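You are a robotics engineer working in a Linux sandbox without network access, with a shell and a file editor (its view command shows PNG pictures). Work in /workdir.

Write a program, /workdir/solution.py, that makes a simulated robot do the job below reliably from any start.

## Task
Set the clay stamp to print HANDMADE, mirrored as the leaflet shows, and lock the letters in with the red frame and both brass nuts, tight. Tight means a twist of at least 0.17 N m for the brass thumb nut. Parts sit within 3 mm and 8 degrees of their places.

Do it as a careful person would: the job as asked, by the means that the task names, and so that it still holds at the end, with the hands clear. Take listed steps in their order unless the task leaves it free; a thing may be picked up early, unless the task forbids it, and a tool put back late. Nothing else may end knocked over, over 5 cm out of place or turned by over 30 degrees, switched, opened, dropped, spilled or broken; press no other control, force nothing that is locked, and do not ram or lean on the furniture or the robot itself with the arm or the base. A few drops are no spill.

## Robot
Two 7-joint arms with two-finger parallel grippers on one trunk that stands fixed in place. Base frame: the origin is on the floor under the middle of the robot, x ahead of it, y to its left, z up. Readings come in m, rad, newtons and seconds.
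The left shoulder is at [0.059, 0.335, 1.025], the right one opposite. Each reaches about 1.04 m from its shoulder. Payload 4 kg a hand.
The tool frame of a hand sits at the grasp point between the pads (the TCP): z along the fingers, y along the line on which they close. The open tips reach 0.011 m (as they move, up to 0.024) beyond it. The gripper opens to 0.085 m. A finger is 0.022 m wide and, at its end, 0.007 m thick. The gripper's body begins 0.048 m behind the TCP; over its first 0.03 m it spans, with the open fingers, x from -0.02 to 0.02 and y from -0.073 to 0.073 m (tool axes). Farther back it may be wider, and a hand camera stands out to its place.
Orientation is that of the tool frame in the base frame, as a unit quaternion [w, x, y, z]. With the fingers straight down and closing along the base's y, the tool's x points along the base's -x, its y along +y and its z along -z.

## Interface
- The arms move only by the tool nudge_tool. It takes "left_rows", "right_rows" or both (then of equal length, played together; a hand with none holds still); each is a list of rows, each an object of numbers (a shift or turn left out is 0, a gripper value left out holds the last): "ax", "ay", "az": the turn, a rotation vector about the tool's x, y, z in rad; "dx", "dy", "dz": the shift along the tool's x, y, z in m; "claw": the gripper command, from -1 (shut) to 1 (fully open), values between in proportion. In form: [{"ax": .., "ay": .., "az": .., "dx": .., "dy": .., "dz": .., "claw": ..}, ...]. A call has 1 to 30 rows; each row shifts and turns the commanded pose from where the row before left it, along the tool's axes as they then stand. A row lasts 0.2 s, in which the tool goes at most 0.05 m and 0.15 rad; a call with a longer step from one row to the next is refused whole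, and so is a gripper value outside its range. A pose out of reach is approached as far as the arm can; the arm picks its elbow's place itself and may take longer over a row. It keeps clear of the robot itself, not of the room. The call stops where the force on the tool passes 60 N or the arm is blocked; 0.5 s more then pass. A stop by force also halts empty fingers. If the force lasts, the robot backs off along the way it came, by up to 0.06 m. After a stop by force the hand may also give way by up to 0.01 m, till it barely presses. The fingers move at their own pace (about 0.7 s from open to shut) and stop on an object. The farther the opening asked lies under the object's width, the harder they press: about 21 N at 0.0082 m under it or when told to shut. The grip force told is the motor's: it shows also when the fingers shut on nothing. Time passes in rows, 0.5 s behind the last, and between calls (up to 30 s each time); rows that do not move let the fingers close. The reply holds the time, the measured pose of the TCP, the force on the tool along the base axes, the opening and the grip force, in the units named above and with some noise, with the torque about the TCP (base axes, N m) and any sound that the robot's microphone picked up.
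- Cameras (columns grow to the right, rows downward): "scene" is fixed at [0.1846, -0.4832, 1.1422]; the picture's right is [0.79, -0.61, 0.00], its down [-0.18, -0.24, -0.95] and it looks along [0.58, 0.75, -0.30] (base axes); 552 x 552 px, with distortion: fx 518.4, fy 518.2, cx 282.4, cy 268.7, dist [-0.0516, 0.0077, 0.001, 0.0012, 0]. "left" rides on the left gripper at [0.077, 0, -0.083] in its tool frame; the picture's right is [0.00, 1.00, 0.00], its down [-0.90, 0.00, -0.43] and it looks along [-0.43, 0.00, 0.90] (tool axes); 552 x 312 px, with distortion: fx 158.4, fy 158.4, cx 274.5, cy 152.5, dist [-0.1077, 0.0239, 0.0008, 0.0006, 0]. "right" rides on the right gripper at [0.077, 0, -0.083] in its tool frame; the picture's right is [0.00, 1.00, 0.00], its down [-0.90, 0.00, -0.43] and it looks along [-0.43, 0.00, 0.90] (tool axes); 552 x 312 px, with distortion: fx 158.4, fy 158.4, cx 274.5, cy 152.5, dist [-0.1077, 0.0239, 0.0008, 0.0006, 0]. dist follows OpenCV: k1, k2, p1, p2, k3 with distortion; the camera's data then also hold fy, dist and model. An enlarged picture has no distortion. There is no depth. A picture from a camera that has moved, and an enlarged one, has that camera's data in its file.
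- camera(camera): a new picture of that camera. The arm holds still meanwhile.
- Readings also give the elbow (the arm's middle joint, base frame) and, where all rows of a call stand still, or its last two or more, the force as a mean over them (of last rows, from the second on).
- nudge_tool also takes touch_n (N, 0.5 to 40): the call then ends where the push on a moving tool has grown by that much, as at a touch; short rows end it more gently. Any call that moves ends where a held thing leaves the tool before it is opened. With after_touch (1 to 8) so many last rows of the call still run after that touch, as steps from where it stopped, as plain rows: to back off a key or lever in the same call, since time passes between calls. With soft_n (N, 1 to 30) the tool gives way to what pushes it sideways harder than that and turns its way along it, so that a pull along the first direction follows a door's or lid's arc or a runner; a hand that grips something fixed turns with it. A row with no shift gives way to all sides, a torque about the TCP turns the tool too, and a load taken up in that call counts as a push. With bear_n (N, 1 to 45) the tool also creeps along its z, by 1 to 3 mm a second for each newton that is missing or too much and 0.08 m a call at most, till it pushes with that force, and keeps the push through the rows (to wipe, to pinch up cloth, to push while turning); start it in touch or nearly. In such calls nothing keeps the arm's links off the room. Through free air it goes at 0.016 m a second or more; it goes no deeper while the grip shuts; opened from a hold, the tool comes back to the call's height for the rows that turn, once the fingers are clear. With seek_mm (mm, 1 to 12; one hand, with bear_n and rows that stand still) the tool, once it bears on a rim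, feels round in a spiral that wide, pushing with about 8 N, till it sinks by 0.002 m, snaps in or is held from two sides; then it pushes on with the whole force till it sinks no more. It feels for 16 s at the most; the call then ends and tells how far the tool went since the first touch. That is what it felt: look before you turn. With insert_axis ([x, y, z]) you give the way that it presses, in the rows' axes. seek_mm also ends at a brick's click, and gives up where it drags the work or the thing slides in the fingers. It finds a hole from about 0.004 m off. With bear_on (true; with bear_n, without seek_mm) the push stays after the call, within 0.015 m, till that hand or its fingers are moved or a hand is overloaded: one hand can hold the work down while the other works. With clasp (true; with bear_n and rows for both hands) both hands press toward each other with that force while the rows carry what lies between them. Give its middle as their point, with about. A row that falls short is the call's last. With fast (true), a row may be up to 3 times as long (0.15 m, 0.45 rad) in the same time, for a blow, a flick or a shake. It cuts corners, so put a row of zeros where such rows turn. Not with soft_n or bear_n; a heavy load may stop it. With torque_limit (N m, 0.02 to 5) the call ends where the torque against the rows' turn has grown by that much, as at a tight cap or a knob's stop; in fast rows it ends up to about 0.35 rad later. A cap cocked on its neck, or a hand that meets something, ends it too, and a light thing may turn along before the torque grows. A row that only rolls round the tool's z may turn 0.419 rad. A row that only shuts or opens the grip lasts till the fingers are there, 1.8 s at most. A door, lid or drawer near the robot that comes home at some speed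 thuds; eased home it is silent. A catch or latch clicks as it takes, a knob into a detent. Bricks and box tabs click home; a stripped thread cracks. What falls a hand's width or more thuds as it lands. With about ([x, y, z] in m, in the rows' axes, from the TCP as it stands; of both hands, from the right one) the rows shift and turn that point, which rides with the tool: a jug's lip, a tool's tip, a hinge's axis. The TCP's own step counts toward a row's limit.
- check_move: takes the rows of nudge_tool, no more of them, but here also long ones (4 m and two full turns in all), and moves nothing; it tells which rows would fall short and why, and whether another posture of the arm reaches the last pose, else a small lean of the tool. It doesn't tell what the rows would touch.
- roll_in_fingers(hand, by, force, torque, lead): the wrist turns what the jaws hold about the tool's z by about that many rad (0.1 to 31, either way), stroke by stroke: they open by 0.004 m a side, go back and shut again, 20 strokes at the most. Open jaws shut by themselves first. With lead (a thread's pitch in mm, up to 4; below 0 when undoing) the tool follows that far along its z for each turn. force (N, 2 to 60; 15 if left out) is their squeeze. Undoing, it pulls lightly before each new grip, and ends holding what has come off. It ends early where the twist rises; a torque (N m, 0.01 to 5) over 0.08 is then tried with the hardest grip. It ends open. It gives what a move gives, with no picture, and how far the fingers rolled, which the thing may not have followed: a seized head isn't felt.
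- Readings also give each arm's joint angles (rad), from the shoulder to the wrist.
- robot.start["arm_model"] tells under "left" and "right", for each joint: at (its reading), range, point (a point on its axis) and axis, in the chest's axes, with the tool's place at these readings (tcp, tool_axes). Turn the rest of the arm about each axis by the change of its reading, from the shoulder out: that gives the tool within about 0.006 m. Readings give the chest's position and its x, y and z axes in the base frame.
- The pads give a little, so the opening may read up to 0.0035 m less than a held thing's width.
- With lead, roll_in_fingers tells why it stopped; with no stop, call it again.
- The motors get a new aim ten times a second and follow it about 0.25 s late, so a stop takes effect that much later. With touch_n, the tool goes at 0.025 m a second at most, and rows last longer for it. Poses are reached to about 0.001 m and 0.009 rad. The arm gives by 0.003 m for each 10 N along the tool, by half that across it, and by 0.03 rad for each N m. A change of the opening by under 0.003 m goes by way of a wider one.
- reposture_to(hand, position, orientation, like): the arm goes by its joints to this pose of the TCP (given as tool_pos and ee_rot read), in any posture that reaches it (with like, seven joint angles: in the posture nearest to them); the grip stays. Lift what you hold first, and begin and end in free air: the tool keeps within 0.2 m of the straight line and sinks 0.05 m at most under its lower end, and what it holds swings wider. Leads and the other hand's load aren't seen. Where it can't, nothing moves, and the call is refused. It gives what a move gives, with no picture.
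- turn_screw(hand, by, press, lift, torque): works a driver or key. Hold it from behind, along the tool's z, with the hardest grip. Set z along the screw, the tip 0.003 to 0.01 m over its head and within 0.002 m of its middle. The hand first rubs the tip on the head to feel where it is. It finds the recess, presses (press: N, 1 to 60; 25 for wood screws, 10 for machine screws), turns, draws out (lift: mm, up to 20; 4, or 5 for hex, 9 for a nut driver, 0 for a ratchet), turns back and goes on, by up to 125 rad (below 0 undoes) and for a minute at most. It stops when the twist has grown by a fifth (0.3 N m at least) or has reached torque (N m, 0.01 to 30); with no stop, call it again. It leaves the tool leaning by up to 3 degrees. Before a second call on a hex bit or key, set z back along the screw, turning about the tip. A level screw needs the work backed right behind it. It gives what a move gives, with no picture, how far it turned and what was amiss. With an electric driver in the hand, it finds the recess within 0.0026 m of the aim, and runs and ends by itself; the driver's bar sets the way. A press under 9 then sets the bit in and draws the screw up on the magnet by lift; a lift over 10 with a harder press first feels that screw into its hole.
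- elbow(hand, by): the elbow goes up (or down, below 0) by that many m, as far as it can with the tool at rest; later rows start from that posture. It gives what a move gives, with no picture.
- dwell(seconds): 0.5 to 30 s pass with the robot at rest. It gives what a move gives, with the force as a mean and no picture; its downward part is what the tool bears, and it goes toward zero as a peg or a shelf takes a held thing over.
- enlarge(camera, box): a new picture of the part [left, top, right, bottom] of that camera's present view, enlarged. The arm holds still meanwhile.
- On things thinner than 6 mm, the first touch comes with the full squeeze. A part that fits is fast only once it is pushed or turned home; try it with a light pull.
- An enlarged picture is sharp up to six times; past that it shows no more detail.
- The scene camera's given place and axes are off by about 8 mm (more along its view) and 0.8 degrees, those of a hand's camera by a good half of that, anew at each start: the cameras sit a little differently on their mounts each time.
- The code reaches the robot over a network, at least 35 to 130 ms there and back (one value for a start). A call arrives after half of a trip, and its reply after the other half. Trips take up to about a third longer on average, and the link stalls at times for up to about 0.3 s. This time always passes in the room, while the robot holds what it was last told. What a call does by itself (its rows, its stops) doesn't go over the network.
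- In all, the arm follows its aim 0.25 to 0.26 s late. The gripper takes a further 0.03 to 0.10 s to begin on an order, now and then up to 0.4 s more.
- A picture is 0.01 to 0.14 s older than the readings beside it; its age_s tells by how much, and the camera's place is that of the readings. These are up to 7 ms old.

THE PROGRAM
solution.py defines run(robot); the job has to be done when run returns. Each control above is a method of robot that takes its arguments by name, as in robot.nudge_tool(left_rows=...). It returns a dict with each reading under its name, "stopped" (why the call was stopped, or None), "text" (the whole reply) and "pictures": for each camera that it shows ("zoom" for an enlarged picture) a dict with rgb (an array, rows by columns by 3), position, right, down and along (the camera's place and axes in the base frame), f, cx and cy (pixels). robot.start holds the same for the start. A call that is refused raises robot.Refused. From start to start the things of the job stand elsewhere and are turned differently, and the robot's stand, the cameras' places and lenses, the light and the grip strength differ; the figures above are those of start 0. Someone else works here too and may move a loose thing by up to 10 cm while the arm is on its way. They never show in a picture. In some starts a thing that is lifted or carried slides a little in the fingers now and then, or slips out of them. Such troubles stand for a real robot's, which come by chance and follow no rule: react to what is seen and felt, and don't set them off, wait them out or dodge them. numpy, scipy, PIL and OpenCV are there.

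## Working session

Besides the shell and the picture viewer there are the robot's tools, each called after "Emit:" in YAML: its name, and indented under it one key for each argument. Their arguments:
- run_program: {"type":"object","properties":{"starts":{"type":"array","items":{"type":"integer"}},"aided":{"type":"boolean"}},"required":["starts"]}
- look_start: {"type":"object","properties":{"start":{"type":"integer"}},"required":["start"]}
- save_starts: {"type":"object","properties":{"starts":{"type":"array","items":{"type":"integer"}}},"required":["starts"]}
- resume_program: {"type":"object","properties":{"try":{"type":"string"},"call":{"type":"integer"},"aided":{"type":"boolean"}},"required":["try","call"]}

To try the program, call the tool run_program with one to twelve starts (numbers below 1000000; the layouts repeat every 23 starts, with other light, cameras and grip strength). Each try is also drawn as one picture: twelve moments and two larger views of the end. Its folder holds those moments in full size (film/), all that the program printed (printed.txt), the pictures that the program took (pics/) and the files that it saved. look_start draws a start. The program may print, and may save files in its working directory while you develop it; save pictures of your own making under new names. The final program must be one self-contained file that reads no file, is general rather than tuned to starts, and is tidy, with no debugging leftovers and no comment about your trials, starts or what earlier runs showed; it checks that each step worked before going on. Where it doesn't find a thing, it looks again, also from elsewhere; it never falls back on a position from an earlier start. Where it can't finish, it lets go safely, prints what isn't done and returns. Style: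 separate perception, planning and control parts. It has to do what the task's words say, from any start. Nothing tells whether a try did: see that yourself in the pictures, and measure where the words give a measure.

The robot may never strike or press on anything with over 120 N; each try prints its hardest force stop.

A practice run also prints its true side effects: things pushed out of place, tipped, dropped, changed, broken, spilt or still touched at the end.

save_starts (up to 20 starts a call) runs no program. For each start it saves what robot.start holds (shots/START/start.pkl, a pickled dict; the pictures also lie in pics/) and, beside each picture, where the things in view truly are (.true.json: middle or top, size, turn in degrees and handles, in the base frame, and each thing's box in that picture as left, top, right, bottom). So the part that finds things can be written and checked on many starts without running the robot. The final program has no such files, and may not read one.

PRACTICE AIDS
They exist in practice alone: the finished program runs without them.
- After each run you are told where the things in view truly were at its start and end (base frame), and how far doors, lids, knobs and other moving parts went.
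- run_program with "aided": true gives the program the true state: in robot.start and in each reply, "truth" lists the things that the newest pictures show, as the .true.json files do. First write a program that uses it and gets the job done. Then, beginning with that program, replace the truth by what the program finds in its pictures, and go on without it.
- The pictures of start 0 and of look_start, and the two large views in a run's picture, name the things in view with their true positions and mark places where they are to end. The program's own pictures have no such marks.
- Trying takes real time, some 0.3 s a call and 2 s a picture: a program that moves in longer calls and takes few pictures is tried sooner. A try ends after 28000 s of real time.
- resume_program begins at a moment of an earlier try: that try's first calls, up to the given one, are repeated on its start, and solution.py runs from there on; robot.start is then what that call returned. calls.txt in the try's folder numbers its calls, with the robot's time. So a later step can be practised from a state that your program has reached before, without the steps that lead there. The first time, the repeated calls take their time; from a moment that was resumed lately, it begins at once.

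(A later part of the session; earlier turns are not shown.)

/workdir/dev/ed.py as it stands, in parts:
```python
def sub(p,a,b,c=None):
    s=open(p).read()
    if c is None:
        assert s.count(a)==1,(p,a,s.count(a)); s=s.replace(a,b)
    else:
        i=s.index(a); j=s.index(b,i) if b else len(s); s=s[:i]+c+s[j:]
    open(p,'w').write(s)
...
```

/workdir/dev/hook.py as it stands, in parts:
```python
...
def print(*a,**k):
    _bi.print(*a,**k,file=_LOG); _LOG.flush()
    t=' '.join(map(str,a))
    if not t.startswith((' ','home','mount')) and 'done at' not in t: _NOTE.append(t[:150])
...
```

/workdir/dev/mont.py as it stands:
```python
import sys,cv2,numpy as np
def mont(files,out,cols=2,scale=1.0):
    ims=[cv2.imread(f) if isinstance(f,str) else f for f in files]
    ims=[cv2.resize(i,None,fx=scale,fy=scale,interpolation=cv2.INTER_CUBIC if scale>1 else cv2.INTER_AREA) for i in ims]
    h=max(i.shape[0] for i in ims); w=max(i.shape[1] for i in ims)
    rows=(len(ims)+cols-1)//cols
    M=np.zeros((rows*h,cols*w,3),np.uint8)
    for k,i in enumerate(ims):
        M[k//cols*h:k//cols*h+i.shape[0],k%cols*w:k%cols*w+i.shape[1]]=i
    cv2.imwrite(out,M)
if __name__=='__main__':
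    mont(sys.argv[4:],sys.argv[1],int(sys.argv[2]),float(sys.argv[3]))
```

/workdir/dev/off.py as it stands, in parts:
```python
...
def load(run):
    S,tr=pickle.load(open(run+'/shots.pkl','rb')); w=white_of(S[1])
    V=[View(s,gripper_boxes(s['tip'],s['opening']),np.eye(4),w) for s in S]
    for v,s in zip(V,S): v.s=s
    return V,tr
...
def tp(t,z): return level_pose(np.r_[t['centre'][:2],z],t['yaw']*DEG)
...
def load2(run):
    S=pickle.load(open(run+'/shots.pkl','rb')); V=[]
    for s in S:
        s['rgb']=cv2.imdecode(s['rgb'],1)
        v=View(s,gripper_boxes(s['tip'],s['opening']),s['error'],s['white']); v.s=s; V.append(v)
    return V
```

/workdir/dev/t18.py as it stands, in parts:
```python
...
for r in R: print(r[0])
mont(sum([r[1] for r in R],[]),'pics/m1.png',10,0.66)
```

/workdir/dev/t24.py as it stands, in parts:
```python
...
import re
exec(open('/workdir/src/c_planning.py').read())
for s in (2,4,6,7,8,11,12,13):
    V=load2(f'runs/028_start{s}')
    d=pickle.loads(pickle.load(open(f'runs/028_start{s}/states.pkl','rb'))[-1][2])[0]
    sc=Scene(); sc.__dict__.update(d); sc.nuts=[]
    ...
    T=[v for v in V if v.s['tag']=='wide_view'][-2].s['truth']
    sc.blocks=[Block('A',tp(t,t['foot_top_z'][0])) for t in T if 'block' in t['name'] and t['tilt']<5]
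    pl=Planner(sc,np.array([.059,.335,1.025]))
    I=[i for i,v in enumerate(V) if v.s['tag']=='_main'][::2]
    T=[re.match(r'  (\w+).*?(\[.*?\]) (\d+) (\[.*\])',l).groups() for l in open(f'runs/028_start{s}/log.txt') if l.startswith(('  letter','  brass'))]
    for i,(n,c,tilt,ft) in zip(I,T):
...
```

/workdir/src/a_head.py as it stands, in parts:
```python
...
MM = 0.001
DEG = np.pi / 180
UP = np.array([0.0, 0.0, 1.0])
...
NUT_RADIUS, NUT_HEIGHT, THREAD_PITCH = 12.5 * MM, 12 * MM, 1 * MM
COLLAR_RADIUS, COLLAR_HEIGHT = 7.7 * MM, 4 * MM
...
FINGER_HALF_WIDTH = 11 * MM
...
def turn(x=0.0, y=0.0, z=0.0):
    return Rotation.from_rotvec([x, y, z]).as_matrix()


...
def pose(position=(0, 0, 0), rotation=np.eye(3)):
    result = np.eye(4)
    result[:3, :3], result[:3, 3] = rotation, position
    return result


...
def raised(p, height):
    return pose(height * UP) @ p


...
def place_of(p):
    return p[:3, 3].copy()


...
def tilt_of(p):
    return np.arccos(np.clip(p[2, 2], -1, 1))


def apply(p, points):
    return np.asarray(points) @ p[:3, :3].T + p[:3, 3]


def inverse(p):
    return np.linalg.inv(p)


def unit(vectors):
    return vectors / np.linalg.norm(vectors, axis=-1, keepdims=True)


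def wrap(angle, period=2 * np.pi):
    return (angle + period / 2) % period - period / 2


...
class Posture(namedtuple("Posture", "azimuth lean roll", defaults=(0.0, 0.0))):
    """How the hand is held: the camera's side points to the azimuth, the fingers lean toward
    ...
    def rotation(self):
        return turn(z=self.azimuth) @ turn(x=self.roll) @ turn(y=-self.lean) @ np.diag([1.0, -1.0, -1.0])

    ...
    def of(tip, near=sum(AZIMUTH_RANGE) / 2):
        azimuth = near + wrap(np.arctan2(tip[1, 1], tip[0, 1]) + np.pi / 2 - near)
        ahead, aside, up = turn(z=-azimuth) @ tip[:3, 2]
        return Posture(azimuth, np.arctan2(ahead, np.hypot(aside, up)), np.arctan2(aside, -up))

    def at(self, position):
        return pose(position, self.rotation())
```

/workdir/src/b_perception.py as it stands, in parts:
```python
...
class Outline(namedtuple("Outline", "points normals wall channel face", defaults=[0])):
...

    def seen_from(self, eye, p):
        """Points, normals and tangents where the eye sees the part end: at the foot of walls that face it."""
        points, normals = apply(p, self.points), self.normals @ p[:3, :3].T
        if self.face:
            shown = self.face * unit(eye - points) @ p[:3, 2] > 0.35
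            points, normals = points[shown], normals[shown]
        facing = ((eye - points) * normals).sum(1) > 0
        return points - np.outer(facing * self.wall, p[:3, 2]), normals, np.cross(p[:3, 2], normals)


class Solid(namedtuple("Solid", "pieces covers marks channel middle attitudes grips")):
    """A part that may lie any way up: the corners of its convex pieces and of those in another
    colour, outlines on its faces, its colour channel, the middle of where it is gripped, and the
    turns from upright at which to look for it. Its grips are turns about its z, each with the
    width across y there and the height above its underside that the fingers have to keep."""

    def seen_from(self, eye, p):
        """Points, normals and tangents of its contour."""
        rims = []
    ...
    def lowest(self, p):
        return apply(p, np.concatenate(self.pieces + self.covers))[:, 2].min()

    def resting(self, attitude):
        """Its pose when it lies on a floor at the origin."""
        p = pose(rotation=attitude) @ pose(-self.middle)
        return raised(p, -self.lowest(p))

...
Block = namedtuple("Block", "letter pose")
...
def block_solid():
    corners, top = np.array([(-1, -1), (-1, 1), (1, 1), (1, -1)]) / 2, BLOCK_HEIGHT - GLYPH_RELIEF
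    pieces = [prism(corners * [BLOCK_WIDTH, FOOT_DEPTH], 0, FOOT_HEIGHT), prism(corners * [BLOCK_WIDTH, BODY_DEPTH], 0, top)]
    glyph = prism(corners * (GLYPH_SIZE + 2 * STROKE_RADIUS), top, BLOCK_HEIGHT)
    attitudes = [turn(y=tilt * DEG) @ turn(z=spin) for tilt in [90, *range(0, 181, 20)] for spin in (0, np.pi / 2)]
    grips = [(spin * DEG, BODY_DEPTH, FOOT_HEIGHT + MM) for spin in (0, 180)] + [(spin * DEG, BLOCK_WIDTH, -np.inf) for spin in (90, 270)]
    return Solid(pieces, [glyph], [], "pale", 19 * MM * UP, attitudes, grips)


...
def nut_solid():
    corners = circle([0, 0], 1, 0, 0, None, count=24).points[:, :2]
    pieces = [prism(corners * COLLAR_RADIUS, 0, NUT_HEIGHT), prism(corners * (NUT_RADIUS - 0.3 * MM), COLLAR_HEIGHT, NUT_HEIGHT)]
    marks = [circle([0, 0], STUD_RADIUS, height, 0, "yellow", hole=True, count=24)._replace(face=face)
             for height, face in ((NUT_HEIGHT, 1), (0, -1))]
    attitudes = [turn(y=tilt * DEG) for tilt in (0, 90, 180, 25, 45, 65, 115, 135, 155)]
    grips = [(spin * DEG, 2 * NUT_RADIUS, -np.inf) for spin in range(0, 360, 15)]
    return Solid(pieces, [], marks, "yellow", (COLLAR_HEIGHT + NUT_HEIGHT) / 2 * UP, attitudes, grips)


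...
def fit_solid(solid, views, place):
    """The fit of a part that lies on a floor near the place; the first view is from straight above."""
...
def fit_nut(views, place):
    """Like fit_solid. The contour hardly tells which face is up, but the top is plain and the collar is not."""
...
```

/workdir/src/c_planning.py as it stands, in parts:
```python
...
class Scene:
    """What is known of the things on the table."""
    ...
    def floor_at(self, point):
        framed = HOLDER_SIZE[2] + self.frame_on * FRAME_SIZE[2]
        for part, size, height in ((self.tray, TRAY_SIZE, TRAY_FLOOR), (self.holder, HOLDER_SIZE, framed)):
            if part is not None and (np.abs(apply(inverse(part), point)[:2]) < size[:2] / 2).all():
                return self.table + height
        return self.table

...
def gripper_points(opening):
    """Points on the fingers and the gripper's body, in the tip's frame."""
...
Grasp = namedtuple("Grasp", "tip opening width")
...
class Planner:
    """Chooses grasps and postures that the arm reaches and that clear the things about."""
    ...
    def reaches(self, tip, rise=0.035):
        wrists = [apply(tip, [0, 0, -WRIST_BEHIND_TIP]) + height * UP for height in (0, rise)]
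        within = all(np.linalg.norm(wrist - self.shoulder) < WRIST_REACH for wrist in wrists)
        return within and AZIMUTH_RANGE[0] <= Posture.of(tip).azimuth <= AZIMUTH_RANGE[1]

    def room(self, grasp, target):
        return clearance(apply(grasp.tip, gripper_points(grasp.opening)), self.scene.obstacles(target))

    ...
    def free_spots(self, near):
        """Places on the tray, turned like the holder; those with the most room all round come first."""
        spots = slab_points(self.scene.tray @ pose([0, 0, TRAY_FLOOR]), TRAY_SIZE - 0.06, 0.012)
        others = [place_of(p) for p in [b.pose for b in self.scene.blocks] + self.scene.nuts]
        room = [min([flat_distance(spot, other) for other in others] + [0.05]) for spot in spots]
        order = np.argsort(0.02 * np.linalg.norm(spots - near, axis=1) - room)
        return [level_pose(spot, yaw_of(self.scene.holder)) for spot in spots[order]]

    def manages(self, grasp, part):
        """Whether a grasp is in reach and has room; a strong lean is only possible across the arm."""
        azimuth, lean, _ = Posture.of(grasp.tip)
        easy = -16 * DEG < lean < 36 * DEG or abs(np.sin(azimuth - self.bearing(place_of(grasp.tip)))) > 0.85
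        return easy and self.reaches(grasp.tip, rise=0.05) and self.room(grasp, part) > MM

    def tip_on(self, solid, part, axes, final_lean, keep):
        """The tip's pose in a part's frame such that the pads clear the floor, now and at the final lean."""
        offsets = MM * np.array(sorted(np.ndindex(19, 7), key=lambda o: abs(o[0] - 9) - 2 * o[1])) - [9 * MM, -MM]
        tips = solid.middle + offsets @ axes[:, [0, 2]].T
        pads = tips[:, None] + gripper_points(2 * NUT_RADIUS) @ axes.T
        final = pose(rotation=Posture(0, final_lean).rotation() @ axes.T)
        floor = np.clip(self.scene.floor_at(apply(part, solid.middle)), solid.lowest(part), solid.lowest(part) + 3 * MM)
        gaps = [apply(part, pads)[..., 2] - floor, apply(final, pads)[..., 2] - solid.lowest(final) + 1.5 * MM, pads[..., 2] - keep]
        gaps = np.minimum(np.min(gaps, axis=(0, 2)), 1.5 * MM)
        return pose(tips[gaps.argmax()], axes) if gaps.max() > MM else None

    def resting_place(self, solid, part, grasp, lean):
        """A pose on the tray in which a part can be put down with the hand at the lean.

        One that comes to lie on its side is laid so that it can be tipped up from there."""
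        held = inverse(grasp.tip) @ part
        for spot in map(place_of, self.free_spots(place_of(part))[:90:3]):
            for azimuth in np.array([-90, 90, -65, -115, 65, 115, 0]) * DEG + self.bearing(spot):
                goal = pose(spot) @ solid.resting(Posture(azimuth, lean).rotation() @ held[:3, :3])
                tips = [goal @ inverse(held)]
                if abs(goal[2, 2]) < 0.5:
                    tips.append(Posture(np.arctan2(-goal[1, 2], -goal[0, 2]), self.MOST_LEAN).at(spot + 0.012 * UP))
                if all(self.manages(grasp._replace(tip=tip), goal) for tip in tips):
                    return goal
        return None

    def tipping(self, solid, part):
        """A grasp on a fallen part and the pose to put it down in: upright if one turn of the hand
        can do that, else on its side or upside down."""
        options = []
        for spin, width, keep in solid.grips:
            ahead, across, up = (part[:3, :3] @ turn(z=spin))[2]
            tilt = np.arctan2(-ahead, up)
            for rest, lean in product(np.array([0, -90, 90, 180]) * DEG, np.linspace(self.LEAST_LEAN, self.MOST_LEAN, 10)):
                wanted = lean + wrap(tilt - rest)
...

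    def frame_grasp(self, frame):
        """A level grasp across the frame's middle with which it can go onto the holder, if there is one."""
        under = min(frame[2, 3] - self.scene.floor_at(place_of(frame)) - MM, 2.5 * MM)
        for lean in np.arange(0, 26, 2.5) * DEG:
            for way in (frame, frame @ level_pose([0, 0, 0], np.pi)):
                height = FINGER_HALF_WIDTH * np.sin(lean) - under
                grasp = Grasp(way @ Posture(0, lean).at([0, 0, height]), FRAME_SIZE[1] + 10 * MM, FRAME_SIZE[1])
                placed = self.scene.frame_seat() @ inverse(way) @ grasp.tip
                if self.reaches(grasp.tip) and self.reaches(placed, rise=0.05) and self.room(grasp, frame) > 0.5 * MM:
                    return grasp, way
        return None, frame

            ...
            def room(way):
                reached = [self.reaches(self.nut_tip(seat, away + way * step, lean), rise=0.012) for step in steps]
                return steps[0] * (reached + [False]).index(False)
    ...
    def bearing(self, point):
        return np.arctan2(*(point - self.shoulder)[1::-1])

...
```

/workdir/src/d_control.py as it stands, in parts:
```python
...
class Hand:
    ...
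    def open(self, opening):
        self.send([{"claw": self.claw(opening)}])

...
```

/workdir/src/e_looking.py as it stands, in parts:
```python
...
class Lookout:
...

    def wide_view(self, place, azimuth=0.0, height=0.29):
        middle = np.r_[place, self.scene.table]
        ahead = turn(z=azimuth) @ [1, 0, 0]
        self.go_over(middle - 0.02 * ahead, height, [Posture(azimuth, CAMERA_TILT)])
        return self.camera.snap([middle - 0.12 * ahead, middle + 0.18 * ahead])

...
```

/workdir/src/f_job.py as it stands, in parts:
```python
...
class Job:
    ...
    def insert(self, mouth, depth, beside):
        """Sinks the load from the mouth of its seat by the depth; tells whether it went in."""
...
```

```bash
cd /workdir && cat src/d_control.py && cat dev/build.py dev/off.py dev/ed.py dev/res.py
```

```text
# ---------------------------------------------------------------- control: the arm and its camera

class Hand:
    """Moves one hand about its tip, always starting from the measured pose."""

    ROW_STEP, ROW_TURN, ROWS_PER_CALL, ROWS_PER_LEG, HOP = 0.04, 0.13, 30, 5, 2.5 * MM

    def __init__(self, robot, side):
        self.robot, self.side = robot, side
        self.reading = robot.start
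        self.shoulder = np.array(robot.start["chest position"]) + SHOULDER_ON_CHEST @ np.array(robot.start["chest axes"])

    def value(self, name):
        return np.array(self.reading[f"{self.side}_{name}"], dtype=float)

    @property
    def tip(self):
        w, x, y, z = self.value("ee_rot")
        axes = Rotation.from_quat([x, y, z, w]).as_matrix()
        return pose(self.value("tool_pos") + TIP_BEYOND_TCP * axes[:, 2], axes)

    @property
    def position(self):
        return place_of(self.tip)

    @property
    def opening(self):
        return float(self.value("gripper_width"))

    def twist(self, axis):
        """The torque on the hand about an upright axis."""
        return (self.value("wrist_torque") + np.cross(self.value("tool_pos") - axis, self.value("ft_force")))[2]

    def call(self, control, **arguments):
        try:
            self.reading = control(**arguments)
        except self.robot.Refused as refusal:
            raise Trouble(f"the robot refused a move ({refusal})")

    def send(self, rows, **limits):
        """Plays the rows; tells whether they were cut short."""
        for first in range(0, len(rows), self.ROWS_PER_CALL):
            part = {f"{self.side}_rows": rows[first:first + self.ROWS_PER_CALL]}
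            self.call(self.robot.nudge_tool, **part, **limits)
            if self.reading["stopped"]:
                return True
        return False

    @staticmethod
    def rows_along(path):
        rows = []
        to_tcp = pose([0, 0, -TIP_BEYOND_TCP])
        for before, after in zip(path, path[1:]):
            step = inverse(before @ to_tcp) @ after @ to_tcp
            numbers = np.r_[place_of(step), rotation_vector(step[:3, :3])]
            rows.append(dict(zip(("dx", "dy", "dz", "ax", "ay", "az"), map(float, numbers))))
        return rows

    def line(self, goal, step):
        start = self.tip
        angles = np.array(Posture.of(start))
        change, shift = np.array(Posture.of(goal)) - angles, place_of(goal) - place_of(start)
        swing = np.hypot(abs(change[0]) + 0.5 * abs(change[1]) * abs(np.sin(angles[2])), np.linalg.norm(change[1:]))
        count = int(np.ceil(max(np.linalg.norm(shift) / step, swing / self.ROW_TURN, 1)))
        return [Posture(*(angles + t * change)).at(place_of(start) + t * shift) for t in np.linspace(0, 1, count + 1)]

    def move(self, goal, opening=None, step=ROW_STEP, rest=0, **limits):
        """Takes the tip straight to a pose; tells whether the move was cut short."""
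        rows = self.rows_along(self.line(goal, step))
        if opening is not None:
            rows[0]["claw"] = self.claw(opening)
        return self.send(rows + [{"dx": 0.0}] * rest, **limits)

    def go_home(self):
        """Brings the arm into a posture from which every joint has room to turn either way."""
        self.move(at_height(self.tip, max(self.position[2], HOME_PLACE[2] - 0.1)))
        self.move(pose(HOME_PLACE, self.tip[:3, :3]))
        tcp = Posture(-np.pi / 2).at(HOME_PLACE) @ pose([0, 0, -TIP_BEYOND_TCP])
        x, y, z, w = map(float, Rotation.from_matrix(tcp[:3, :3]).as_quat())
        self.call(self.robot.reposture_to, hand=self.side, position=place_of(tcp).tolist(),
                  orientation=[w, x, y, z], like=list(HOME_JOINTS))
        print("home", self.value("joint angles"), self.reading["time_s"], self.reading["stopped"])  # DEV

    def tuck_elbow(self):
        """Raises an elbow that has swung out toward the wall or in toward the trunk."""
        elbow, wrist = self.value("elbow"), apply(self.tip, [0, 0, -WRIST_BEHIND_TIP])
        inward = np.cross(wrist - self.shoulder, UP)
        if elbow[1] > ELBOW_LIMIT or (elbow - self.shoulder) @ inward > ELBOW_SWING * np.linalg.norm(inward):
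            self.call(self.robot.elbow, hand=self.side, by=0.2)
            print("   tuck", elbow, self.value("elbow"), self.reading["time_s"], self.reading["stopped"])  # DEV

    def drawn_in(self, tip):
        """The pose, shifted level toward the shoulder if the wrist would be out of reach."""
        x, y, z = apply(tip, [0, 0, -WRIST_BEHIND_TIP]) - self.shoulder
        excess = max(1 - np.sqrt(WRIST_REACH ** 2 - z ** 2) / np.hypot(x, y), 0)
        return pose([-excess * x, -excess * y, 0]) @ tip

    def fly(self, goal, opening=None, step=ROW_STEP, rest=0):
        """Takes the tip to a pose through free air, in legs with an eye on the elbow."""
        path = [self.drawn_in(tip) for tip in self.line(goal, step)]
        legs = int(np.ceil((len(path) - 1) / self.ROWS_PER_LEG))
        for leg in range(1, legs + 1):
            self.tuck_elbow()
            aim = path[leg * (len(path) - 1) // legs]
            if self.move(aim, opening, step, rest * (leg == legs)):
                raise Trouble(f"a move was cut short ({self.reading['stopped']})")
            miss = inverse(aim) @ self.tip
            if np.linalg.norm(place_of(miss)) > 0.02 or np.linalg.norm(rotation_vector(miss[:3, :3])) > 0.1:
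                raise Trouble("the arm fell short of a pose")

    def shift(self, offset, step=ROW_STEP, **limits):
        """Adds a shift to the commanded pose; tells whether the move was cut short."""
        count = int(np.ceil(max(np.linalg.norm(offset) / step, 1)))
        dx, dy, dz = map(float, self.tip[:3, :3].T @ offset / count)
        return self.send([{"dx": dx, "dy": dy, "dz": dz}] * count, **limits)

    def settle(self, goal, sideways=0.6 * MM, upward=0.8 * MM, angles=(0.015, 0.015, 0.015), tries=16):
        """Corrects the pose until it is measured to be right; tells whether it is.

        The joints move in steps and ignore tiny commands, so each correction includes a small hop."""
        for attempt in range(tries + 1):
            now = self.tip
            offset = place_of(goal) - place_of(now)
            twist = rotation_vector(goal[:3, :3] @ now[:3, :3].T)
            miss = max(np.hypot(*offset[:2]) / sideways, abs(offset[2]) / upward, *np.abs(twist) / angles)
            if miss < 1 + max(2 * attempt / tries - 1, 0):
                return True
            if attempt == tries or np.linalg.norm(offset) > 0.03 or np.linalg.norm(twist) > 0.1:
                return False
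            gain = max(0.8 / (1 + 0.5 * attempt), 0.35)
            aim = pose(place_of(now) + gain * offset, turn(*(gain * twist)) @ now[:3, :3])
            if self.send(self.rows_along([now, raised(aim, self.HOP), aim])):
                return False

    def lower(self, height, step=2 * MM, touch=3):
        """Goes down until the tip is at the height or something is touched; tells which."""
        return self.shift((height - self.position[2]) * UP, step=step, touch_n=touch)

    def press(self, force, **options):
        """Presses straight down; with seek_mm it feels round in a spiral for a way in."""
        down = [float(v) for v in self.tip[:3, :3].T @ -UP]
        self.send([{"dx": 0.0}] * 3, bear_n=force, insert_axis=down, **options)
        print("  press", options, str(self.reading["stopped"])[29:75], self.reading.get("the left tool went since the first touch"), self.position[2].round(4), self.value("ft_force"))  # DEV

    def feel_in(self, height, slack):
        """Works the load down into its seat, where the tip is at the height; tells whether it got there."""
        self.lower(height - 4 * MM)
        for options in ({}, {"seek_mm": 1.5}, {"seek_mm": 3}):
            if self.position[2] > height + slack:
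                self.press(5, **options)
        print("  felt", round(1e3 * (self.position[2] - height), 1))  # DEV
        return height - 3.3 * MM < self.position[2] < height + slack

    def rise_to(self, height):
        if self.position[2] < height:
            self.shift((height - self.position[2]) * UP, step=0.012)

    def swing(self, axis, angle, lead=0.0, step=ROW_TURN, **limits):
        """Turns the hand about an upright axis, rising by the lead for each turn; tells whether it was cut short."""
        start, count = self.tip, int(np.ceil(abs(angle) / step))
        path = [level_pose(axis + lead * part / (2 * np.pi) * UP, part) @ pose(-axis) @ start
                for part in np.linspace(0, angle, count + 1)]
        return self.send(self.rows_along(path), **limits)

    @staticmethod
    def claw(opening):
        return float(np.clip(2 * opening / FULL_OPENING - 1, -1, 1))

    def open(self, opening):
        self.send([{"claw": self.claw(opening)}])

    def shut(self):
        self.send([{"claw": -1.0}])
        return self.opening


class Camera:
    """Takes enlarged pictures with the hand's camera."""

    def __init__(self, robot, hand):
        self.robot, self.hand = robot, hand
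        self.lens = robot.start["pictures"][hand.side]
        self.mounts = [inverse(hand.tip) @ told_pose(self.lens)]
        self.mount_error, self.white = np.eye(4), None

    @property
    def told_mount(self):
        mean = np.mean(self.mounts, axis=0)
        return pose(place_of(mean), Rotation.from_matrix(mean[:3, :3]).as_matrix())

    @property
    def mount(self):
        return self.told_mount @ self.mount_error

    def tip_at(self, view):
        return view.told @ inverse(self.told_mount)

    def snap(self, points, margin=0.0):
        """A picture enlarged to the points and a margin round them."""
        local = apply(inverse(self.hand.tip @ self.mount), np.atleast_2d(points))
        local = np.concatenate([local + margin * np.array(side) for side in ((1, 0, 0), (-1, 0, 0), (0, 1, 0), (0, -1, 0))])
        lens = self.lens
        flat = np.clip(local[:, :2] / np.maximum(local[:, 2:], 0.02), -1.6, 1.6)
        square = (flat ** 2).sum(1, keepdims=True)
        pixels = flat * (1 + lens["dist"][0] * square + lens["dist"][1] * square ** 2) * lens["f"] + [lens["cx"], lens["cy"]]
        size = np.array(lens["rgb"].shape[1::-1])
        half = size / 2 * np.clip((np.ptp(pixels, axis=0) / size).max(), 1 / 6, 0.8)
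        middle = np.clip((pixels.min(0) + pixels.max(0)) / 2, half, size - half)
        box = [int(round(edge)) for edge in np.r_[middle - half, middle + half]]
        picture = self.robot.enlarge(camera=self.hand.side, box=box)["pictures"]["zoom"]
        self.mounts.append(inverse(self.hand.tip) @ told_pose(picture))
        if self.white is None:
            self.white = white_of(picture)
        return View(picture, gripper_boxes(self.hand.tip, self.hand.opening), self.mount_error, self.white)
import sys,re
parts=['a_head','b_perception','e_looking','c_planning','d_control','f_job']
s=''.join(open(f'/workdir/src/{p}.py').read() for p in parts)
if 'final' in sys.argv:
    s=''.join(l for l in s.splitlines(True) if '# DEV' not in l)
else:
    s+=open('/workdir/dev/hook.py').read()
    for a in sys.argv[1:]: s+=open(a).read()
open('/workdir/solution.py','w').write(s)
compile(s,'solution.py','exec')
import sys,pickle,time
sys.path.insert(0,'/workdir/dev')
from mont import mont
for f in ('a_head','b_perception'): exec(open(f'/workdir/src/{f}.py').read())
np.set_printoptions(linewidth=200,suppress=True,precision=2)
def load(run):
    S,tr=pickle.load(open(run+'/shots.pkl','rb')); w=white_of(S[1])
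    V=[View(s,gripper_boxes(s['tip'],s['opening']),np.eye(4),w) for s in S]
    for v,s in zip(V,S): v.s=s
    return V,tr
def draw(v,items,k=2):
    im=cv2.resize(v.s['rgb'][...,::-1],None,fx=k,fy=k,interpolation=cv2.INTER_CUBIC)
    for model,p in items:
        for o in model:
            P,_,_=o.seen_from(v.eye,p)
            if not len(P): continue
            s=v.sees(P)
            for q,ok in zip((v.project(P)+.5)*k-.5,s):
                if abs(q).max()<1e4: cv2.circle(im,tuple(q.round().astype(int)),1,(0,255,0) if ok else (255,0,0),-1)
    return im
def tw(p): return np.r_[place_of(p),rotation_vector(p[:3,:3])]*1e3
def tp(t,z): return level_pose(np.r_[t['centre'][:2],z],t['yaw']*DEG)
def err(p,q): return np.r_[(place_of(p)-place_of(q))*1e3,wrap(yaw_of(p)-yaw_of(q))/DEG]
def load2(run):
    S=pickle.load(open(run+'/shots.pkl','rb')); V=[]
    for s in S:
        s['rgb']=cv2.imdecode(s['rgb'],1)
        v=View(s,gripper_boxes(s['tip'],s['opening']),s['error'],s['white']); v.s=s; V.append(v)
    return V
def sub(p,a,b,c=None):
    s=open(p).read()
    if c is None:
        assert s.count(a)==1,(p,a,s.count(a)); s=s.replace(a,b)
    else:
        i=s.index(a); j=s.index(b,i) if b else len(s); s=s[:i]+c+s[j:]
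    open(p,'w').write(s)
H,P,C,D,L,J=[f'/workdir/src/{n}.py' for n in 'a_head b_perception c_planning d_control e_looking f_job'.split()]
"""usage: res.py run state_name 'code'  -> builds solution.py resuming from the state; prints call number"""
import sys,pickle,base64,subprocess,re
run,name,code=sys.argv[1:4]
S=pickle.load(open(f'/workdir/runs/{run}/states.pkl','rb'))
st=[s for s in S if s[0].startswith(name)][-1 if name=='end' else 0]
calls=[l.split() for l in open(f'/workdir/runs/{run}/calls.txt')]
n=[int(c[0]) for c in calls if float(c[1])<=st[1]+0.01][-1]
while n<len(calls) and calls[n][3]=='enlarge': n+=1
tail=f'''
def _main(robot):
    import base64
    global STOP_AT_TROUBLE
    if 'left' not in robot.start.get('pictures',{{}}): robot.start.setdefault('pictures',{{}})['left']=robot.camera(camera='left')['pictures']['left']
    job=Job(robot); scene=job.scene; hand=job.hand; lookout=job.lookout; planner=job.planner; camera=job.camera
    d,camera.mounts,camera.mount_error,camera.white=_pk.loads(base64.b64decode({base64.b64encode(st[2])!r}))
    scene.__dict__.update(d); scene.blocks=[Block(*b) for b in scene.blocks]
'''+''.join('    '+l+'\n' for l in (open(code).read() if code.endswith('.py') else code).split('\n'))
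open('/workdir/dev/_tail.py','w').write(tail)
subprocess.run(['python3','/workdir/dev/build.py','/workdir/dev/_tail.py'],check=True)
print('call',n,'of',len(calls),st[:2])
```

```bash
cd /workdir && cat > dev/t25.py <<'EOF'
from off import *
import re
exec(open('/workdir/src/c_planning.py').read())
cases=[]
for s in (2,4,6,7,8,11,12,13):
    V=load2(f'runs/028_start{s}')
    d=pickle.loads(pickle.load(open(f'runs/028_start{s}/states.pkl','rb'))[-1][2])[0]
    I=[i for i,v in enumerate(V) if v.s['tag']=='_main'][::2]
    T=[re.match(r'  (\w+).*?(\[.*?\]) (\d+) (\[.*\])',l).groups() for l in open(f'runs/028_start{s}/log.txt') if l.startswith(('  letter','  brass'))]
    sc=Scene(); sc.__dict__.update(d); sc.nuts=[]
    W=[v for v in V if v.s['tag']=='wide_view'][-2].s['truth']
    for i,(n,c,tilt,ft) in zip(I,T):
        if int(tilt)<5: continue
        c=np.array(eval(c)); solid=block_solid() if n=='letter' else nut_solid(); place=np.r_[c[:2],sc.floor_at(c)]
        p=(fit_solid(solid,V[i:i+2],place) if n=='letter' else fit_nut(V[i:i+2],place)).pose
        tr={t['name']+str(np.round(t['centre'][:2],2)):t for t in list(W)+list(V[i].s['truth'])}.values()
        blocks=[('A',tp(t,t['foot_top_z'][0])) for t in tr if 'block' in t['name'] and t['tilt']<5]
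        cases.append((s,n,int(tilt),c,p,dict(d,blocks=blocks,nuts=[]),V[i].s['rgb']))
pickle.dump(cases,open('dev/cases.pkl','wb'))
ims=[cv2.putText(cv2.resize(c[-1][...,::-1],(276,156)).copy(),f'{k} s{c[0]} {c[2]}',(5,18),0,.55,(0,0,255),2) for k,c in enumerate(cases)]
while len(ims)%6: ims.append(ims[0]*0)
cv2.imwrite('pics/m1.png',np.vstack([np.hstack(ims[i:i+6]) for i in range(0,len(ims),6)]))
EOF
time python3 dev/t25.py
```

```text
real	0m50.411s
user	0m50.228s
sys	0m0.284s
```

View /workdir/pics/m1.png

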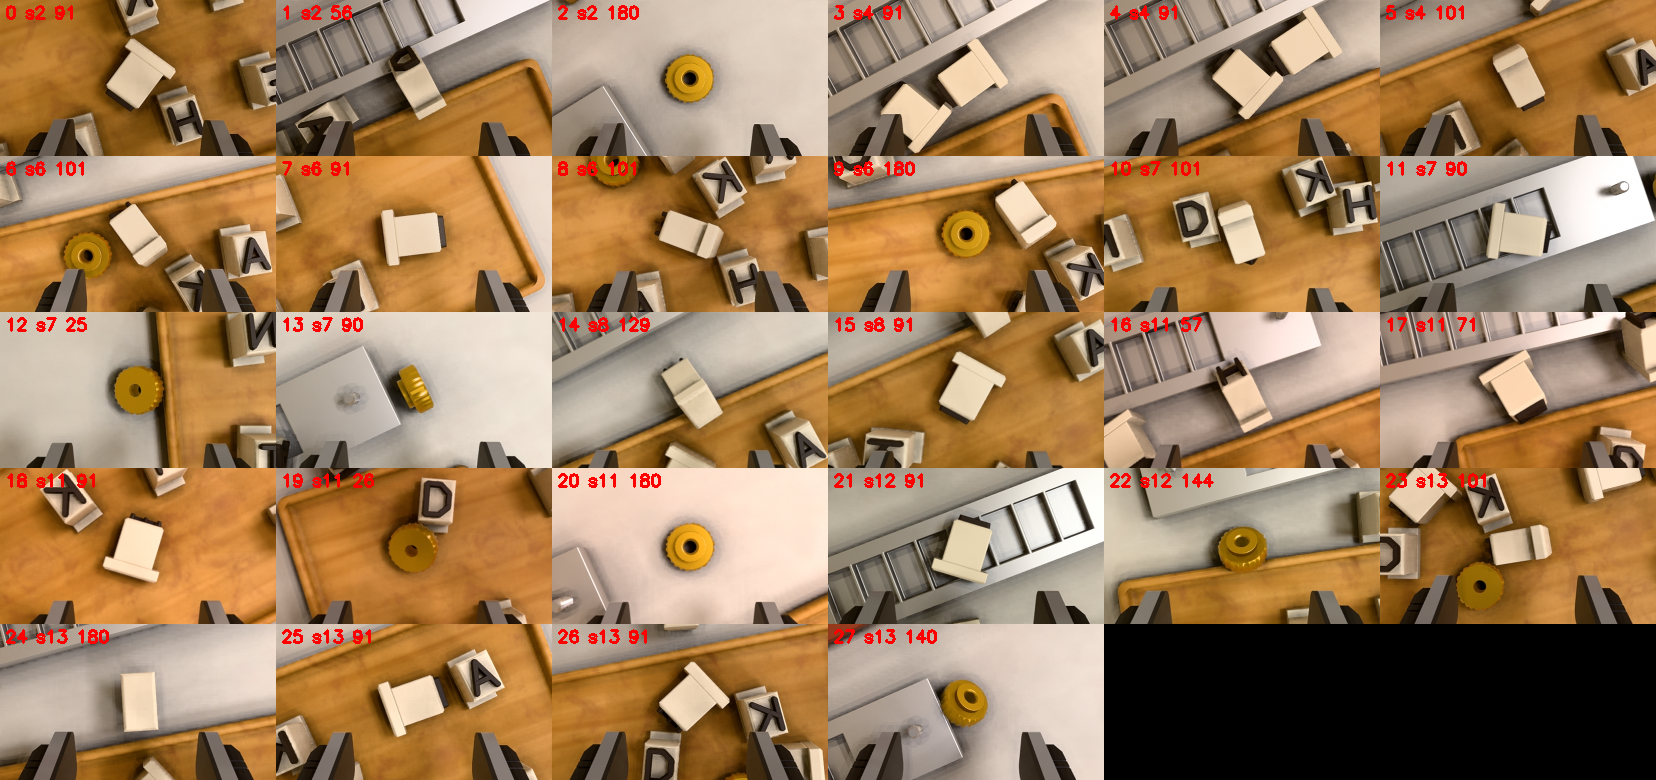

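```bash
cd /workdir && cat > dev/t26.py <<'EOF'
from off import *
from collections import Counter
exec(open('/workdir/src/c_planning.py').read())
cases=pickle.load(open('dev/cases.pkl','rb'))
for k,(s,n,tilt,c,p,d,_) in enumerate(cases):
    sc=Scene(); sc.__dict__.update(d); sc.blocks=[Block(*b) for b in sc.blocks]
    self=Planner(sc,np.array([.059,.335,1.025])); solid=block_solid() if n=='letter' else nut_solid(); part=p
    why=Counter()
    for spin, width, keep in solid.grips:
        ahead, across, up = (part[:3, :3] @ turn(z=spin))[2]
        tl = np.arctan2(-ahead, up)
        for rest, lean in product(np.array([0, -90, 90, 180]) * DEG, np.linspace(self.LEAST_LEAN, self.MOST_LEAN, 10)):
            wanted = lean + wrap(tl - rest)
            final = np.clip(wanted, self.LEAST_LEAN, self.MOST_LEAN)
            if abs(across) < 0.6 and abs(wanted - final) < 17 * DEG:
                axes=turn(z=spin) @ Posture(0, lean + tl).rotation()
                tip=self.tip_on(solid,part,axes,final,keep); r=abs(round(rest/DEG))
                if tip is None: why[r,'tip']+=1; continue
                g=Grasp(part@tip,width+5*MM,width); az,ln,_=Posture.of(g.tip)
                if not(-16 * DEG < ln < 36 * DEG or abs(np.sin(az - self.bearing(place_of(g.tip)))) > 0.85): why[r,'easy']+=1
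                elif not self.reaches(g.tip,0.05): why[r,'reach']+=1
                elif self.room(g,part)<=MM: why[r,'room']+=1
                else: why[r,'OK']+=1
    print(k,n,tilt,round(tilt_of(p)/DEG),round(1e3*(solid.lowest(p)-sc.table),1),' '.join(f'{a}{b}:{v}' for (a,b),v in sorted(why.items())))
EOF
time python3 dev/t26.py
```

```text
0 letter 91 99 3.8 0easy:2 90easy:4 90room:4 90tip:12 180tip:6
1 letter 56 166 -4.2 90easy:6 90reach:3 90room:1 90tip:8 180easy:8 180reach:7 180room:5 180tip:20
2 brass 180 176 -0.2 90OK:4 90easy:28 90reach:26 90tip:48 180OK:35 180easy:56 180reach:149
3 letter 91 98 -2.2 0tip:2 90easy:1 90room:3 90tip:16 180tip:6
4 letter 91 98 -1.0 0easy:2 90easy:4 90reach:4 90tip:12 180tip:6
5 letter 101 101 4.7 0easy:2 90OK:5 90easy:8 90reach:6 90room:1 180OK:1 180easy:4 180reach:1
6 letter 101 102 4.2 0easy:2 90OK:1 90easy:8 90reach:2 90room:9 180easy:4 180room:2
7 letter 91 86 4.3 0OK:6 90OK:10 90tip:10 180tip:4
8 letter 101 102 4.6 0reach:1 0room:1 90reach:1 90room:19 180room:6
9 brass 180 177 4.7 90easy:32 90reach:4 90room:12 90tip:48 180OK:25 180easy:64 180reach:35 180room:116
10 letter 101 102 5.2 0easy:2 90easy:8 90reach:6 90room:6 180easy:4 180reach:1 180room:1
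11 letter 90 89 12.3 0OK:3 0reach:1 90OK:9 90reach:1 90tip:10 180tip:4
12 brass 25 27 0.4 0OK:83 0easy:24 0reach:8 0room:39 0tip:72 90OK:22 90easy:11 90reach:4 90room:33 90tip:42
13 brass 90 87 1.6 0reach:13 0tip:17 90OK:19 90reach:54 90room:3 90tip:24 180OK:1 180room:2 180tip:17
14 letter 129 136 -0.7 90OK:2 90easy:4 90reach:4 90room:4 180OK:1 180easy:4 180reach:2 180room:7
15 letter 91 88 4.2 0easy:4 90OK:5 90easy:4 90room:1 90tip:10 180tip:4
16 letter 57 163 -3.3 90easy:4 90reach:4 90tip:8 180easy:6 180reach:8 180room:4 180tip:20
17 letter 71 66 -0.8 0easy:4 0room:6 90OK:2 90easy:2 90reach:2 90room:6 90tip:6
18 letter 91 102 4.6 0easy:2 90easy:4 90reach:4 90tip:12 180tip:6
19 brass 26 25 4.6 0OK:28 0easy:38 0reach:27 0room:79 0tip:56 90OK:12 90easy:23 90reach:13 90room:20 90tip:40
20 brass 180 175 -1.5 90easy:8 90reach:2 90tip:102 180OK:14 180easy:20 180reach:42 180tip:164
21 letter 91 90 13.9 0easy:4 90easy:4 90reach:6 90tip:10 180tip:4
22 brass 144 150 0.9 90OK:5 90easy:23 90reach:11 90room:19 90tip:56 180OK:14 180easy:28 180reach:37 180room:21 180tip:116
23 letter 101 102 4.6 0room:2 90room:20 180room:6
24 letter 180 174 -1.5 90easy:8 90reach:2 90tip:8 180OK:5 180easy:8 180reach:7 180tip:20
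25 letter 91 84 2.4 0OK:1 0reach:2 0room:3 90OK:4 90reach:2 90room:6 90tip:8 180tip:4
26 letter 91 86 4.7 0easy:4 0room:2 90easy:4 90room:6 90tip:10 180tip:4
27 brass 140 145 0.5 90OK:3 90easy:13 90reach:35 90room:11 90tip:62 180OK:6 180easy:14 180reach:61 180room:7 180tip:124
real	0m16.200s
user	0m13.314s
sys	0m3.077s
```

```bash
cd /workdir && cp -r src src_ctx6a && python3 - <<'EOF'
import sys; sys.path.insert(0,'dev')
from ed import *
sub(P,'class Solid(namedtuple("Solid", "pieces covers marks channel middle attitudes grips")):','    def seen_from(self, eye, p):\n        """Points, normals and tangents of its contour."""',
'''class Solid(namedtuple("Solid", "pieces covers marks channel spine attitudes grips")):
    """A part that may lie any way up: the corners of its convex pieces and of those in another
    colour, outlines on its faces, its colour channel, points along the stretch of its axis where it
    is gripped, and the turns from upright at which to look for it. Its grips are turns about its z,
    each with the width across y there and the height above its underside that the pads have to keep."""

    @property
    def middle(self):
        return self.spine.mean(0)

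''')
sub(P,'"pale", 19 * MM * UP, attitudes, grips)','"pale", np.linspace(11 * MM * UP, 27 * MM * UP, 9), attitudes, grips)')
sub(P,'"yellow", (COLLAR_HEIGHT + NUT_HEIGHT) / 2 * UP, attitudes, grips)','"yellow", np.linspace(COLLAR_HEIGHT * UP, NUT_HEIGHT * UP, 9), attitudes, grips)')
sub(C,'    def manages(self, grasp, part):','    def frame_grasp(self, frame):','''    def manages(self, grasp, part):
        """Whether a grasp is in reach and has room; a strong lean is only possible across the arm."""
        azimuth, lean, _ = Posture.of(grasp.tip)
        easy = -16 * DEG < lean < 36 * DEG or abs(np.sin(azimuth - self.bearing(place_of(grasp.tip)))) > 0.85
        return easy and self.reaches(grasp.tip, rise=0.05) and self.room(grasp, part) > MM

    @staticmethod
    def tip_on(solid, part, axes, width, keep, final_lean):
        """The tip's pose in a part's frame with which the pads cover most of it and yet clear the
        floor, now and when it is put down at the final lean."""
        tips = solid.middle + np.array(list(product(range(-12, 13), [0], range(-4, 11)))) @ axes.T * MM
        fingers = gripper_points(width + 10 * MM)
        final = pose(rotation=Posture(0, final_lean).rotation() @ axes.T)
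        clear = tips[:, 2] + (fingers[fingers[:, 2] > -0.021] @ axes[2]).min() > keep
        for p, gap in ((part, 1.3 * MM), (final, -0.5 * MM)):
            clear &= apply(p, tips)[:, 2] + (fingers @ axes.T @ p[2, :3]).min() > solid.lowest(p) + gap
        spine = (solid.spine - tips[:, None]) @ axes
        inside = np.minimum(FINGER_HALF_WIDTH - np.abs(spine[..., 0]), -spine[..., 2])
        cover = clear * np.clip(inside, 0, 4 * MM).mean(1)
        return pose(tips[cover.argmax()], axes) if cover.max() > 0.8 * MM else None

    def resting_place(self, solid, part, grasp, lean):
        """A pose on the tray in which a part can be put down with the hand at the lean.

        Unless it comes to stand upright, it is laid so that it can be tipped further from there."""
        held = inverse(grasp.tip) @ part
        for spot in map(place_of, self.free_spots(place_of(part))[:120:3]):
            for azimuth in np.array([-90, 90, -65, -115, 65, 115, 0]) * DEG + self.bearing(spot):
                goal = pose(spot) @ solid.resting(Posture(azimuth, lean).rotation() @ held[:3, :3])
                tips = [raised(goal @ inverse(held), 2 * MM)]
                if goal[2, 2] < 0.5:
                    onward = np.arctan2(-goal[1, 2], -goal[0, 2]) if goal[2, 2] > -0.7 else azimuth
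                    tips.append(Posture(onward, self.MOST_LEAN).at(spot + 0.011 * UP))
                if all(self.manages(grasp._replace(tip=tip), goal) for tip in tips):
                    return goal
        return None

    def squared(self, solid, part, spin):
        """A part's pose as the pads will hold it: level across the grip if it nearly is, and not below the floor."""
        across = part[:3, :3] @ turn(z=spin)[:, 1]
        if abs(across[2]) < 0.2:
            middle = apply(part, solid.middle)
            part = pose(middle, turn(*np.cross(across, unit(across * [1, 1, 0])))) @ pose(-middle) @ part
        sunk = self.scene.floor_at(apply(part, solid.middle)) - solid.lowest(part)
        return raised(part, sunk if abs(sunk) < 3 * MM else 0)

    def tipping(self, solid, fallen):
        """A grasp on a fallen part, the part's pose in it, and the pose to put it down in: upright if
        one turn of the hand can do that, else on its side or upside down. None if there is no room."""
        options = []
        for spin, width, keep in solid.grips:
            part = self.squared(solid, fallen, spin)
            ahead, across, up = (part[:3, :3] @ turn(z=spin))[2]
            tilt = np.arctan2(-ahead, up)
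            for rest, lean in product(np.array([0, -90, 90, 180]) * DEG, np.linspace(self.LEAST_LEAN, self.MOST_LEAN, 10)):
                wanted = lean + wrap(tilt - rest)
                final = np.clip(wanted, self.LEAST_LEAN, self.MOST_LEAN)
                if abs(across) < 0.6 and abs(wanted - final) < 17 * DEG:
                    cost = 3 * (abs(rest) + abs(across) + abs(wanted - final)) + max(abs(lean - 10 * DEG), abs(final - 10 * DEG))
                    options.append((cost, part, turn(z=spin) @ Posture(0, lean + tilt).rotation(), width, keep, final))
        for _, part, axes, width, keep, final in sorted(options, key=lambda option: option[0]):
            tip = self.tip_on(solid, part, axes, width, keep, final)
            for play in (5 * MM, 2.5 * MM) if tip is not None else ():
                grasp = Grasp(part @ tip, width + 2 * play, width)
                if self.manages(grasp, part) and (goal := self.resting_place(solid, part, grasp, final)) is not None:
                    return grasp, part, goal
        return None

''')
EOF
cat > dev/t24.py <<'EOF'
from off import *
exec(open('/workdir/src/c_planning.py').read())
cases=pickle.load(open('dev/cases.pkl','rb'))
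for k,(s,n,tilt,c,p,d,_) in enumerate(cases):
    sc=Scene(); sc.__dict__.update(d); sc.blocks=[Block(*b) for b in sc.blocks]
    pl=Planner(sc,np.array([.059,.335,1.025])); solid=block_solid() if n=='letter' else nut_solid()
    out=[]; t=time.process_time(); t0=round(tilt_of(p)/DEG)
    for _ in range(4):
        if tilt_of(p)<18*DEG: break
        r=pl.tipping(solid,p)
        if r is None: out.append('FAIL'); break
        g,p,goal=r
        out.append(f"{np.degrees(Posture.of(g.tip)).round().astype(int)}>{np.degrees(Posture.of(goal@inverse(p)@g.tip))[:2].round().astype(int)} {tilt_of(goal)/DEG:.0f}"); p=goal
    print(k,n,tilt,t0,' | '.join(out),f'{time.process_time()-t:.0f}s')
EOF
python3 dev/t24.py
```

```text
0 letter 91 99 FAIL 0s
1 letter 56 166 FAIL 0s
2 brass 180 176 [28 55  0]>[ 35 -35] 90 | [35 55  0]>[-119  -35] 0 0s
3 letter 91 98 FAIL 0s
4 letter 91 98 FAIL 0s
5 letter 101 101 [ 6 15  0]>[63  4] 90 | [63 55  0]>[-117  -35] 0 0s
6 letter 101 102 FAIL 0s
7 letter 91 86 [-115  -35    0]>[59 51] 0 0s
8 letter 101 102 FAIL 0s
9 brass 180 177 [-162    5    0]>[73  8] 180 | [73 55  0]>[ 73 -35] 90 | [-107  -35    0]>[-105   55] 0 0s
10 letter 101 102 FAIL 0s
11 letter 90 89 FAIL 0s
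12 brass 25 27 [90 -5  0]>[71 22] 0 0s
13 brass 90 87 [-93  25   0]>[-123   22] 90 | [-123  -35    0]>[57 55] 0 0s
14 letter 129 136 [11 35  0]>[-125   -9] 180 | [-125   55    0]>[ 38 -35] 90 | [-142  -35    0]>[-88  55] 0 5s
15 letter 91 88 [130  15   0]>[94 13] 90 | [ 94 -35   0]>[-88  55] 0 0s
16 letter 57 163 [1 5 0]>[-84 -12] 180 | [-84  55   0]>[ 33 -35] 90 | [33 55  0]>[-122  -35] 0 1s
17 letter 71 66 [11 25  0]>[-84  49] 90 | [ 96 -35   0]>[-109   55] 0 0s
18 letter 91 102 FAIL 0s
19 brass 26 25 [-55  25   0]>[-109    0] 0 0s
20 brass 180 175 [-96  55   0]>[-98 -35] 94 | [-98  55   0]>[-124  -35] 4 0s
21 letter 91 90 [-35   5   0]>[80  5] 90 | [ 80 -35   0]>[-100   55] 0 0s
22 brass 144 150 [-152   -5  -17]>[-99  55] 94 | [81 55  0]>[-99 -35] 4 0s
23 letter 101 102 FAIL 0s
24 letter 180 174 [-15  15   0]>[-102    9] 180 | [-102   55    0]>[-102  -35] 90 | [-102   55    0]>[-102  -35] 0 0s
25 letter 91 84 [-99 -25   0]>[-117   55] 4 0s
26 letter 91 86 [116  15   0]>[-113   11] 90 | [-113  -35    0]>[67 55] 0 0s
27 brass 140 145 [-92  35   0]>[-117  -22] 90 | [-117   55    0]>[ 63 -35] 0 0s
```

```bash
cd /workdir && cat > dev/t26.py <<'EOF'
from off import *
from collections import Counter
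exec(open('/workdir/src/c_planning.py').read())
cases=pickle.load(open('dev/cases.pkl','rb'))
for k in map(int,sys.argv[1:]):
    s,n,tilt,c,p,d,_=cases[k]
    sc=Scene(); sc.__dict__.update(d); sc.blocks=[Block(*b) for b in sc.blocks]
    self=Planner(sc,np.array([.059,.335,1.025])); solid=block_solid() if n=='letter' else nut_solid()
    why=Counter()
    for spin, width, keep in solid.grips:
        part=self.squared(solid,p,spin)
        ahead, across, up = (part[:3, :3] @ turn(z=spin))[2]
        tl = np.arctan2(-ahead, up)
        for rest, lean in product(np.array([0, -90, 90, 180]) * DEG, np.linspace(self.LEAST_LEAN, self.MOST_LEAN, 10)):
            wanted = lean + wrap(tl - rest)
            final = np.clip(wanted, self.LEAST_LEAN, self.MOST_LEAN)
            if abs(across) < 0.6 and abs(wanted - final) < 17 * DEG:
                axes=turn(z=spin) @ Posture(0, lean + tl).rotation()
                tip=self.tip_on(solid,part,axes,width,keep,final); r=abs(round(rest/DEG))
                if tip is None: why[r,'tip']+=1; continue
                g=Grasp(part@tip,width+5*MM,width); az,ln,_=Posture.of(g.tip)
                if not(-16 * DEG < ln < 36 * DEG or abs(np.sin(az - self.bearing(place_of(g.tip)))) > 0.85): why[r,'easy']+=1
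                elif not self.reaches(g.tip,0.05): why[r,'reach']+=1; print('   reach',round(az/DEG),round(ln/DEG),place_of(g.tip)) if abs(ln)<.2 else 0
                elif self.room(g,part)<=MM: why[r,'room']+=1; print('   room',round(az/DEG),round(ln/DEG),round(1e3*self.room(g,part),1)) if abs(ln)<.2 else 0
                elif self.resting_place(solid,part,g,final) is None: why[r,'place']+=1
                else: why[r,'OK']+=1
    print(k,n,tilt,round(tilt_of(p)/DEG),round(1e3*(solid.lowest(p)-sc.table),1),' '.join(f'{a}{b}:{v}' for (a,b),v in sorted(why.items())))
EOF
python3 dev/t26.py 0 3 4 6 10 11 18
```

```text
   room 124 -5 -6.1
   room 124 5 -5.2
   room -56 -5 -5.2
   room -56 5 -6.1
0 letter 91 99 3.8 0easy:2 90easy:8 90room:12 180tip:6
   room 103 -5 -5.6
   room 103 5 -5.3
   room -77 -5 -5.3
   room -77 5 -5.6
3 letter 91 98 -2.2 0easy:2 90easy:8 90reach:4 90room:8 180tip:6
   room 26 -5 -2.3
   room 26 5 -3.8
   room -154 -5 -3.8
   room -154 5 -2.3
4 letter 91 98 -1.0 0easy:2 90easy:8 90reach:4 90room:8 180tip:6
   room -164 -5 0.1
   room -164 5 -0.5
   room 16 -5 -0.5
   room 16 5 0.1
6 letter 101 102 4.2 0easy:2 90easy:8 90reach:2 90room:10 180easy:4 180room:2
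   room 0 -5 -3.3
   room 0 5 -2.8
   reach -180 -5 [0.61 0.14 0.75]
   reach -180 5 [0.61 0.14 0.75]
10 letter 101 102 5.2 0easy:2 90easy:8 90reach:6 90room:6 180easy:4 180reach:1 180room:1
   reach -121 -5 [0.73 0.05 0.76]
   reach -121 5 [0.73 0.04 0.76]
   reach 59 -5 [0.73 0.04 0.76]
   reach 59 5 [0.73 0.05 0.76]
11 letter 90 89 12.3 0reach:4 90reach:20 180tip:4
   room -48 -5 0.1
   room -48 5 0.8
   room 132 -5 0.8
   room 132 5 0.1
18 letter 91 102 4.6 0easy:2 90easy:8 90place:1 90reach:4 90room:7 180tip:6
```

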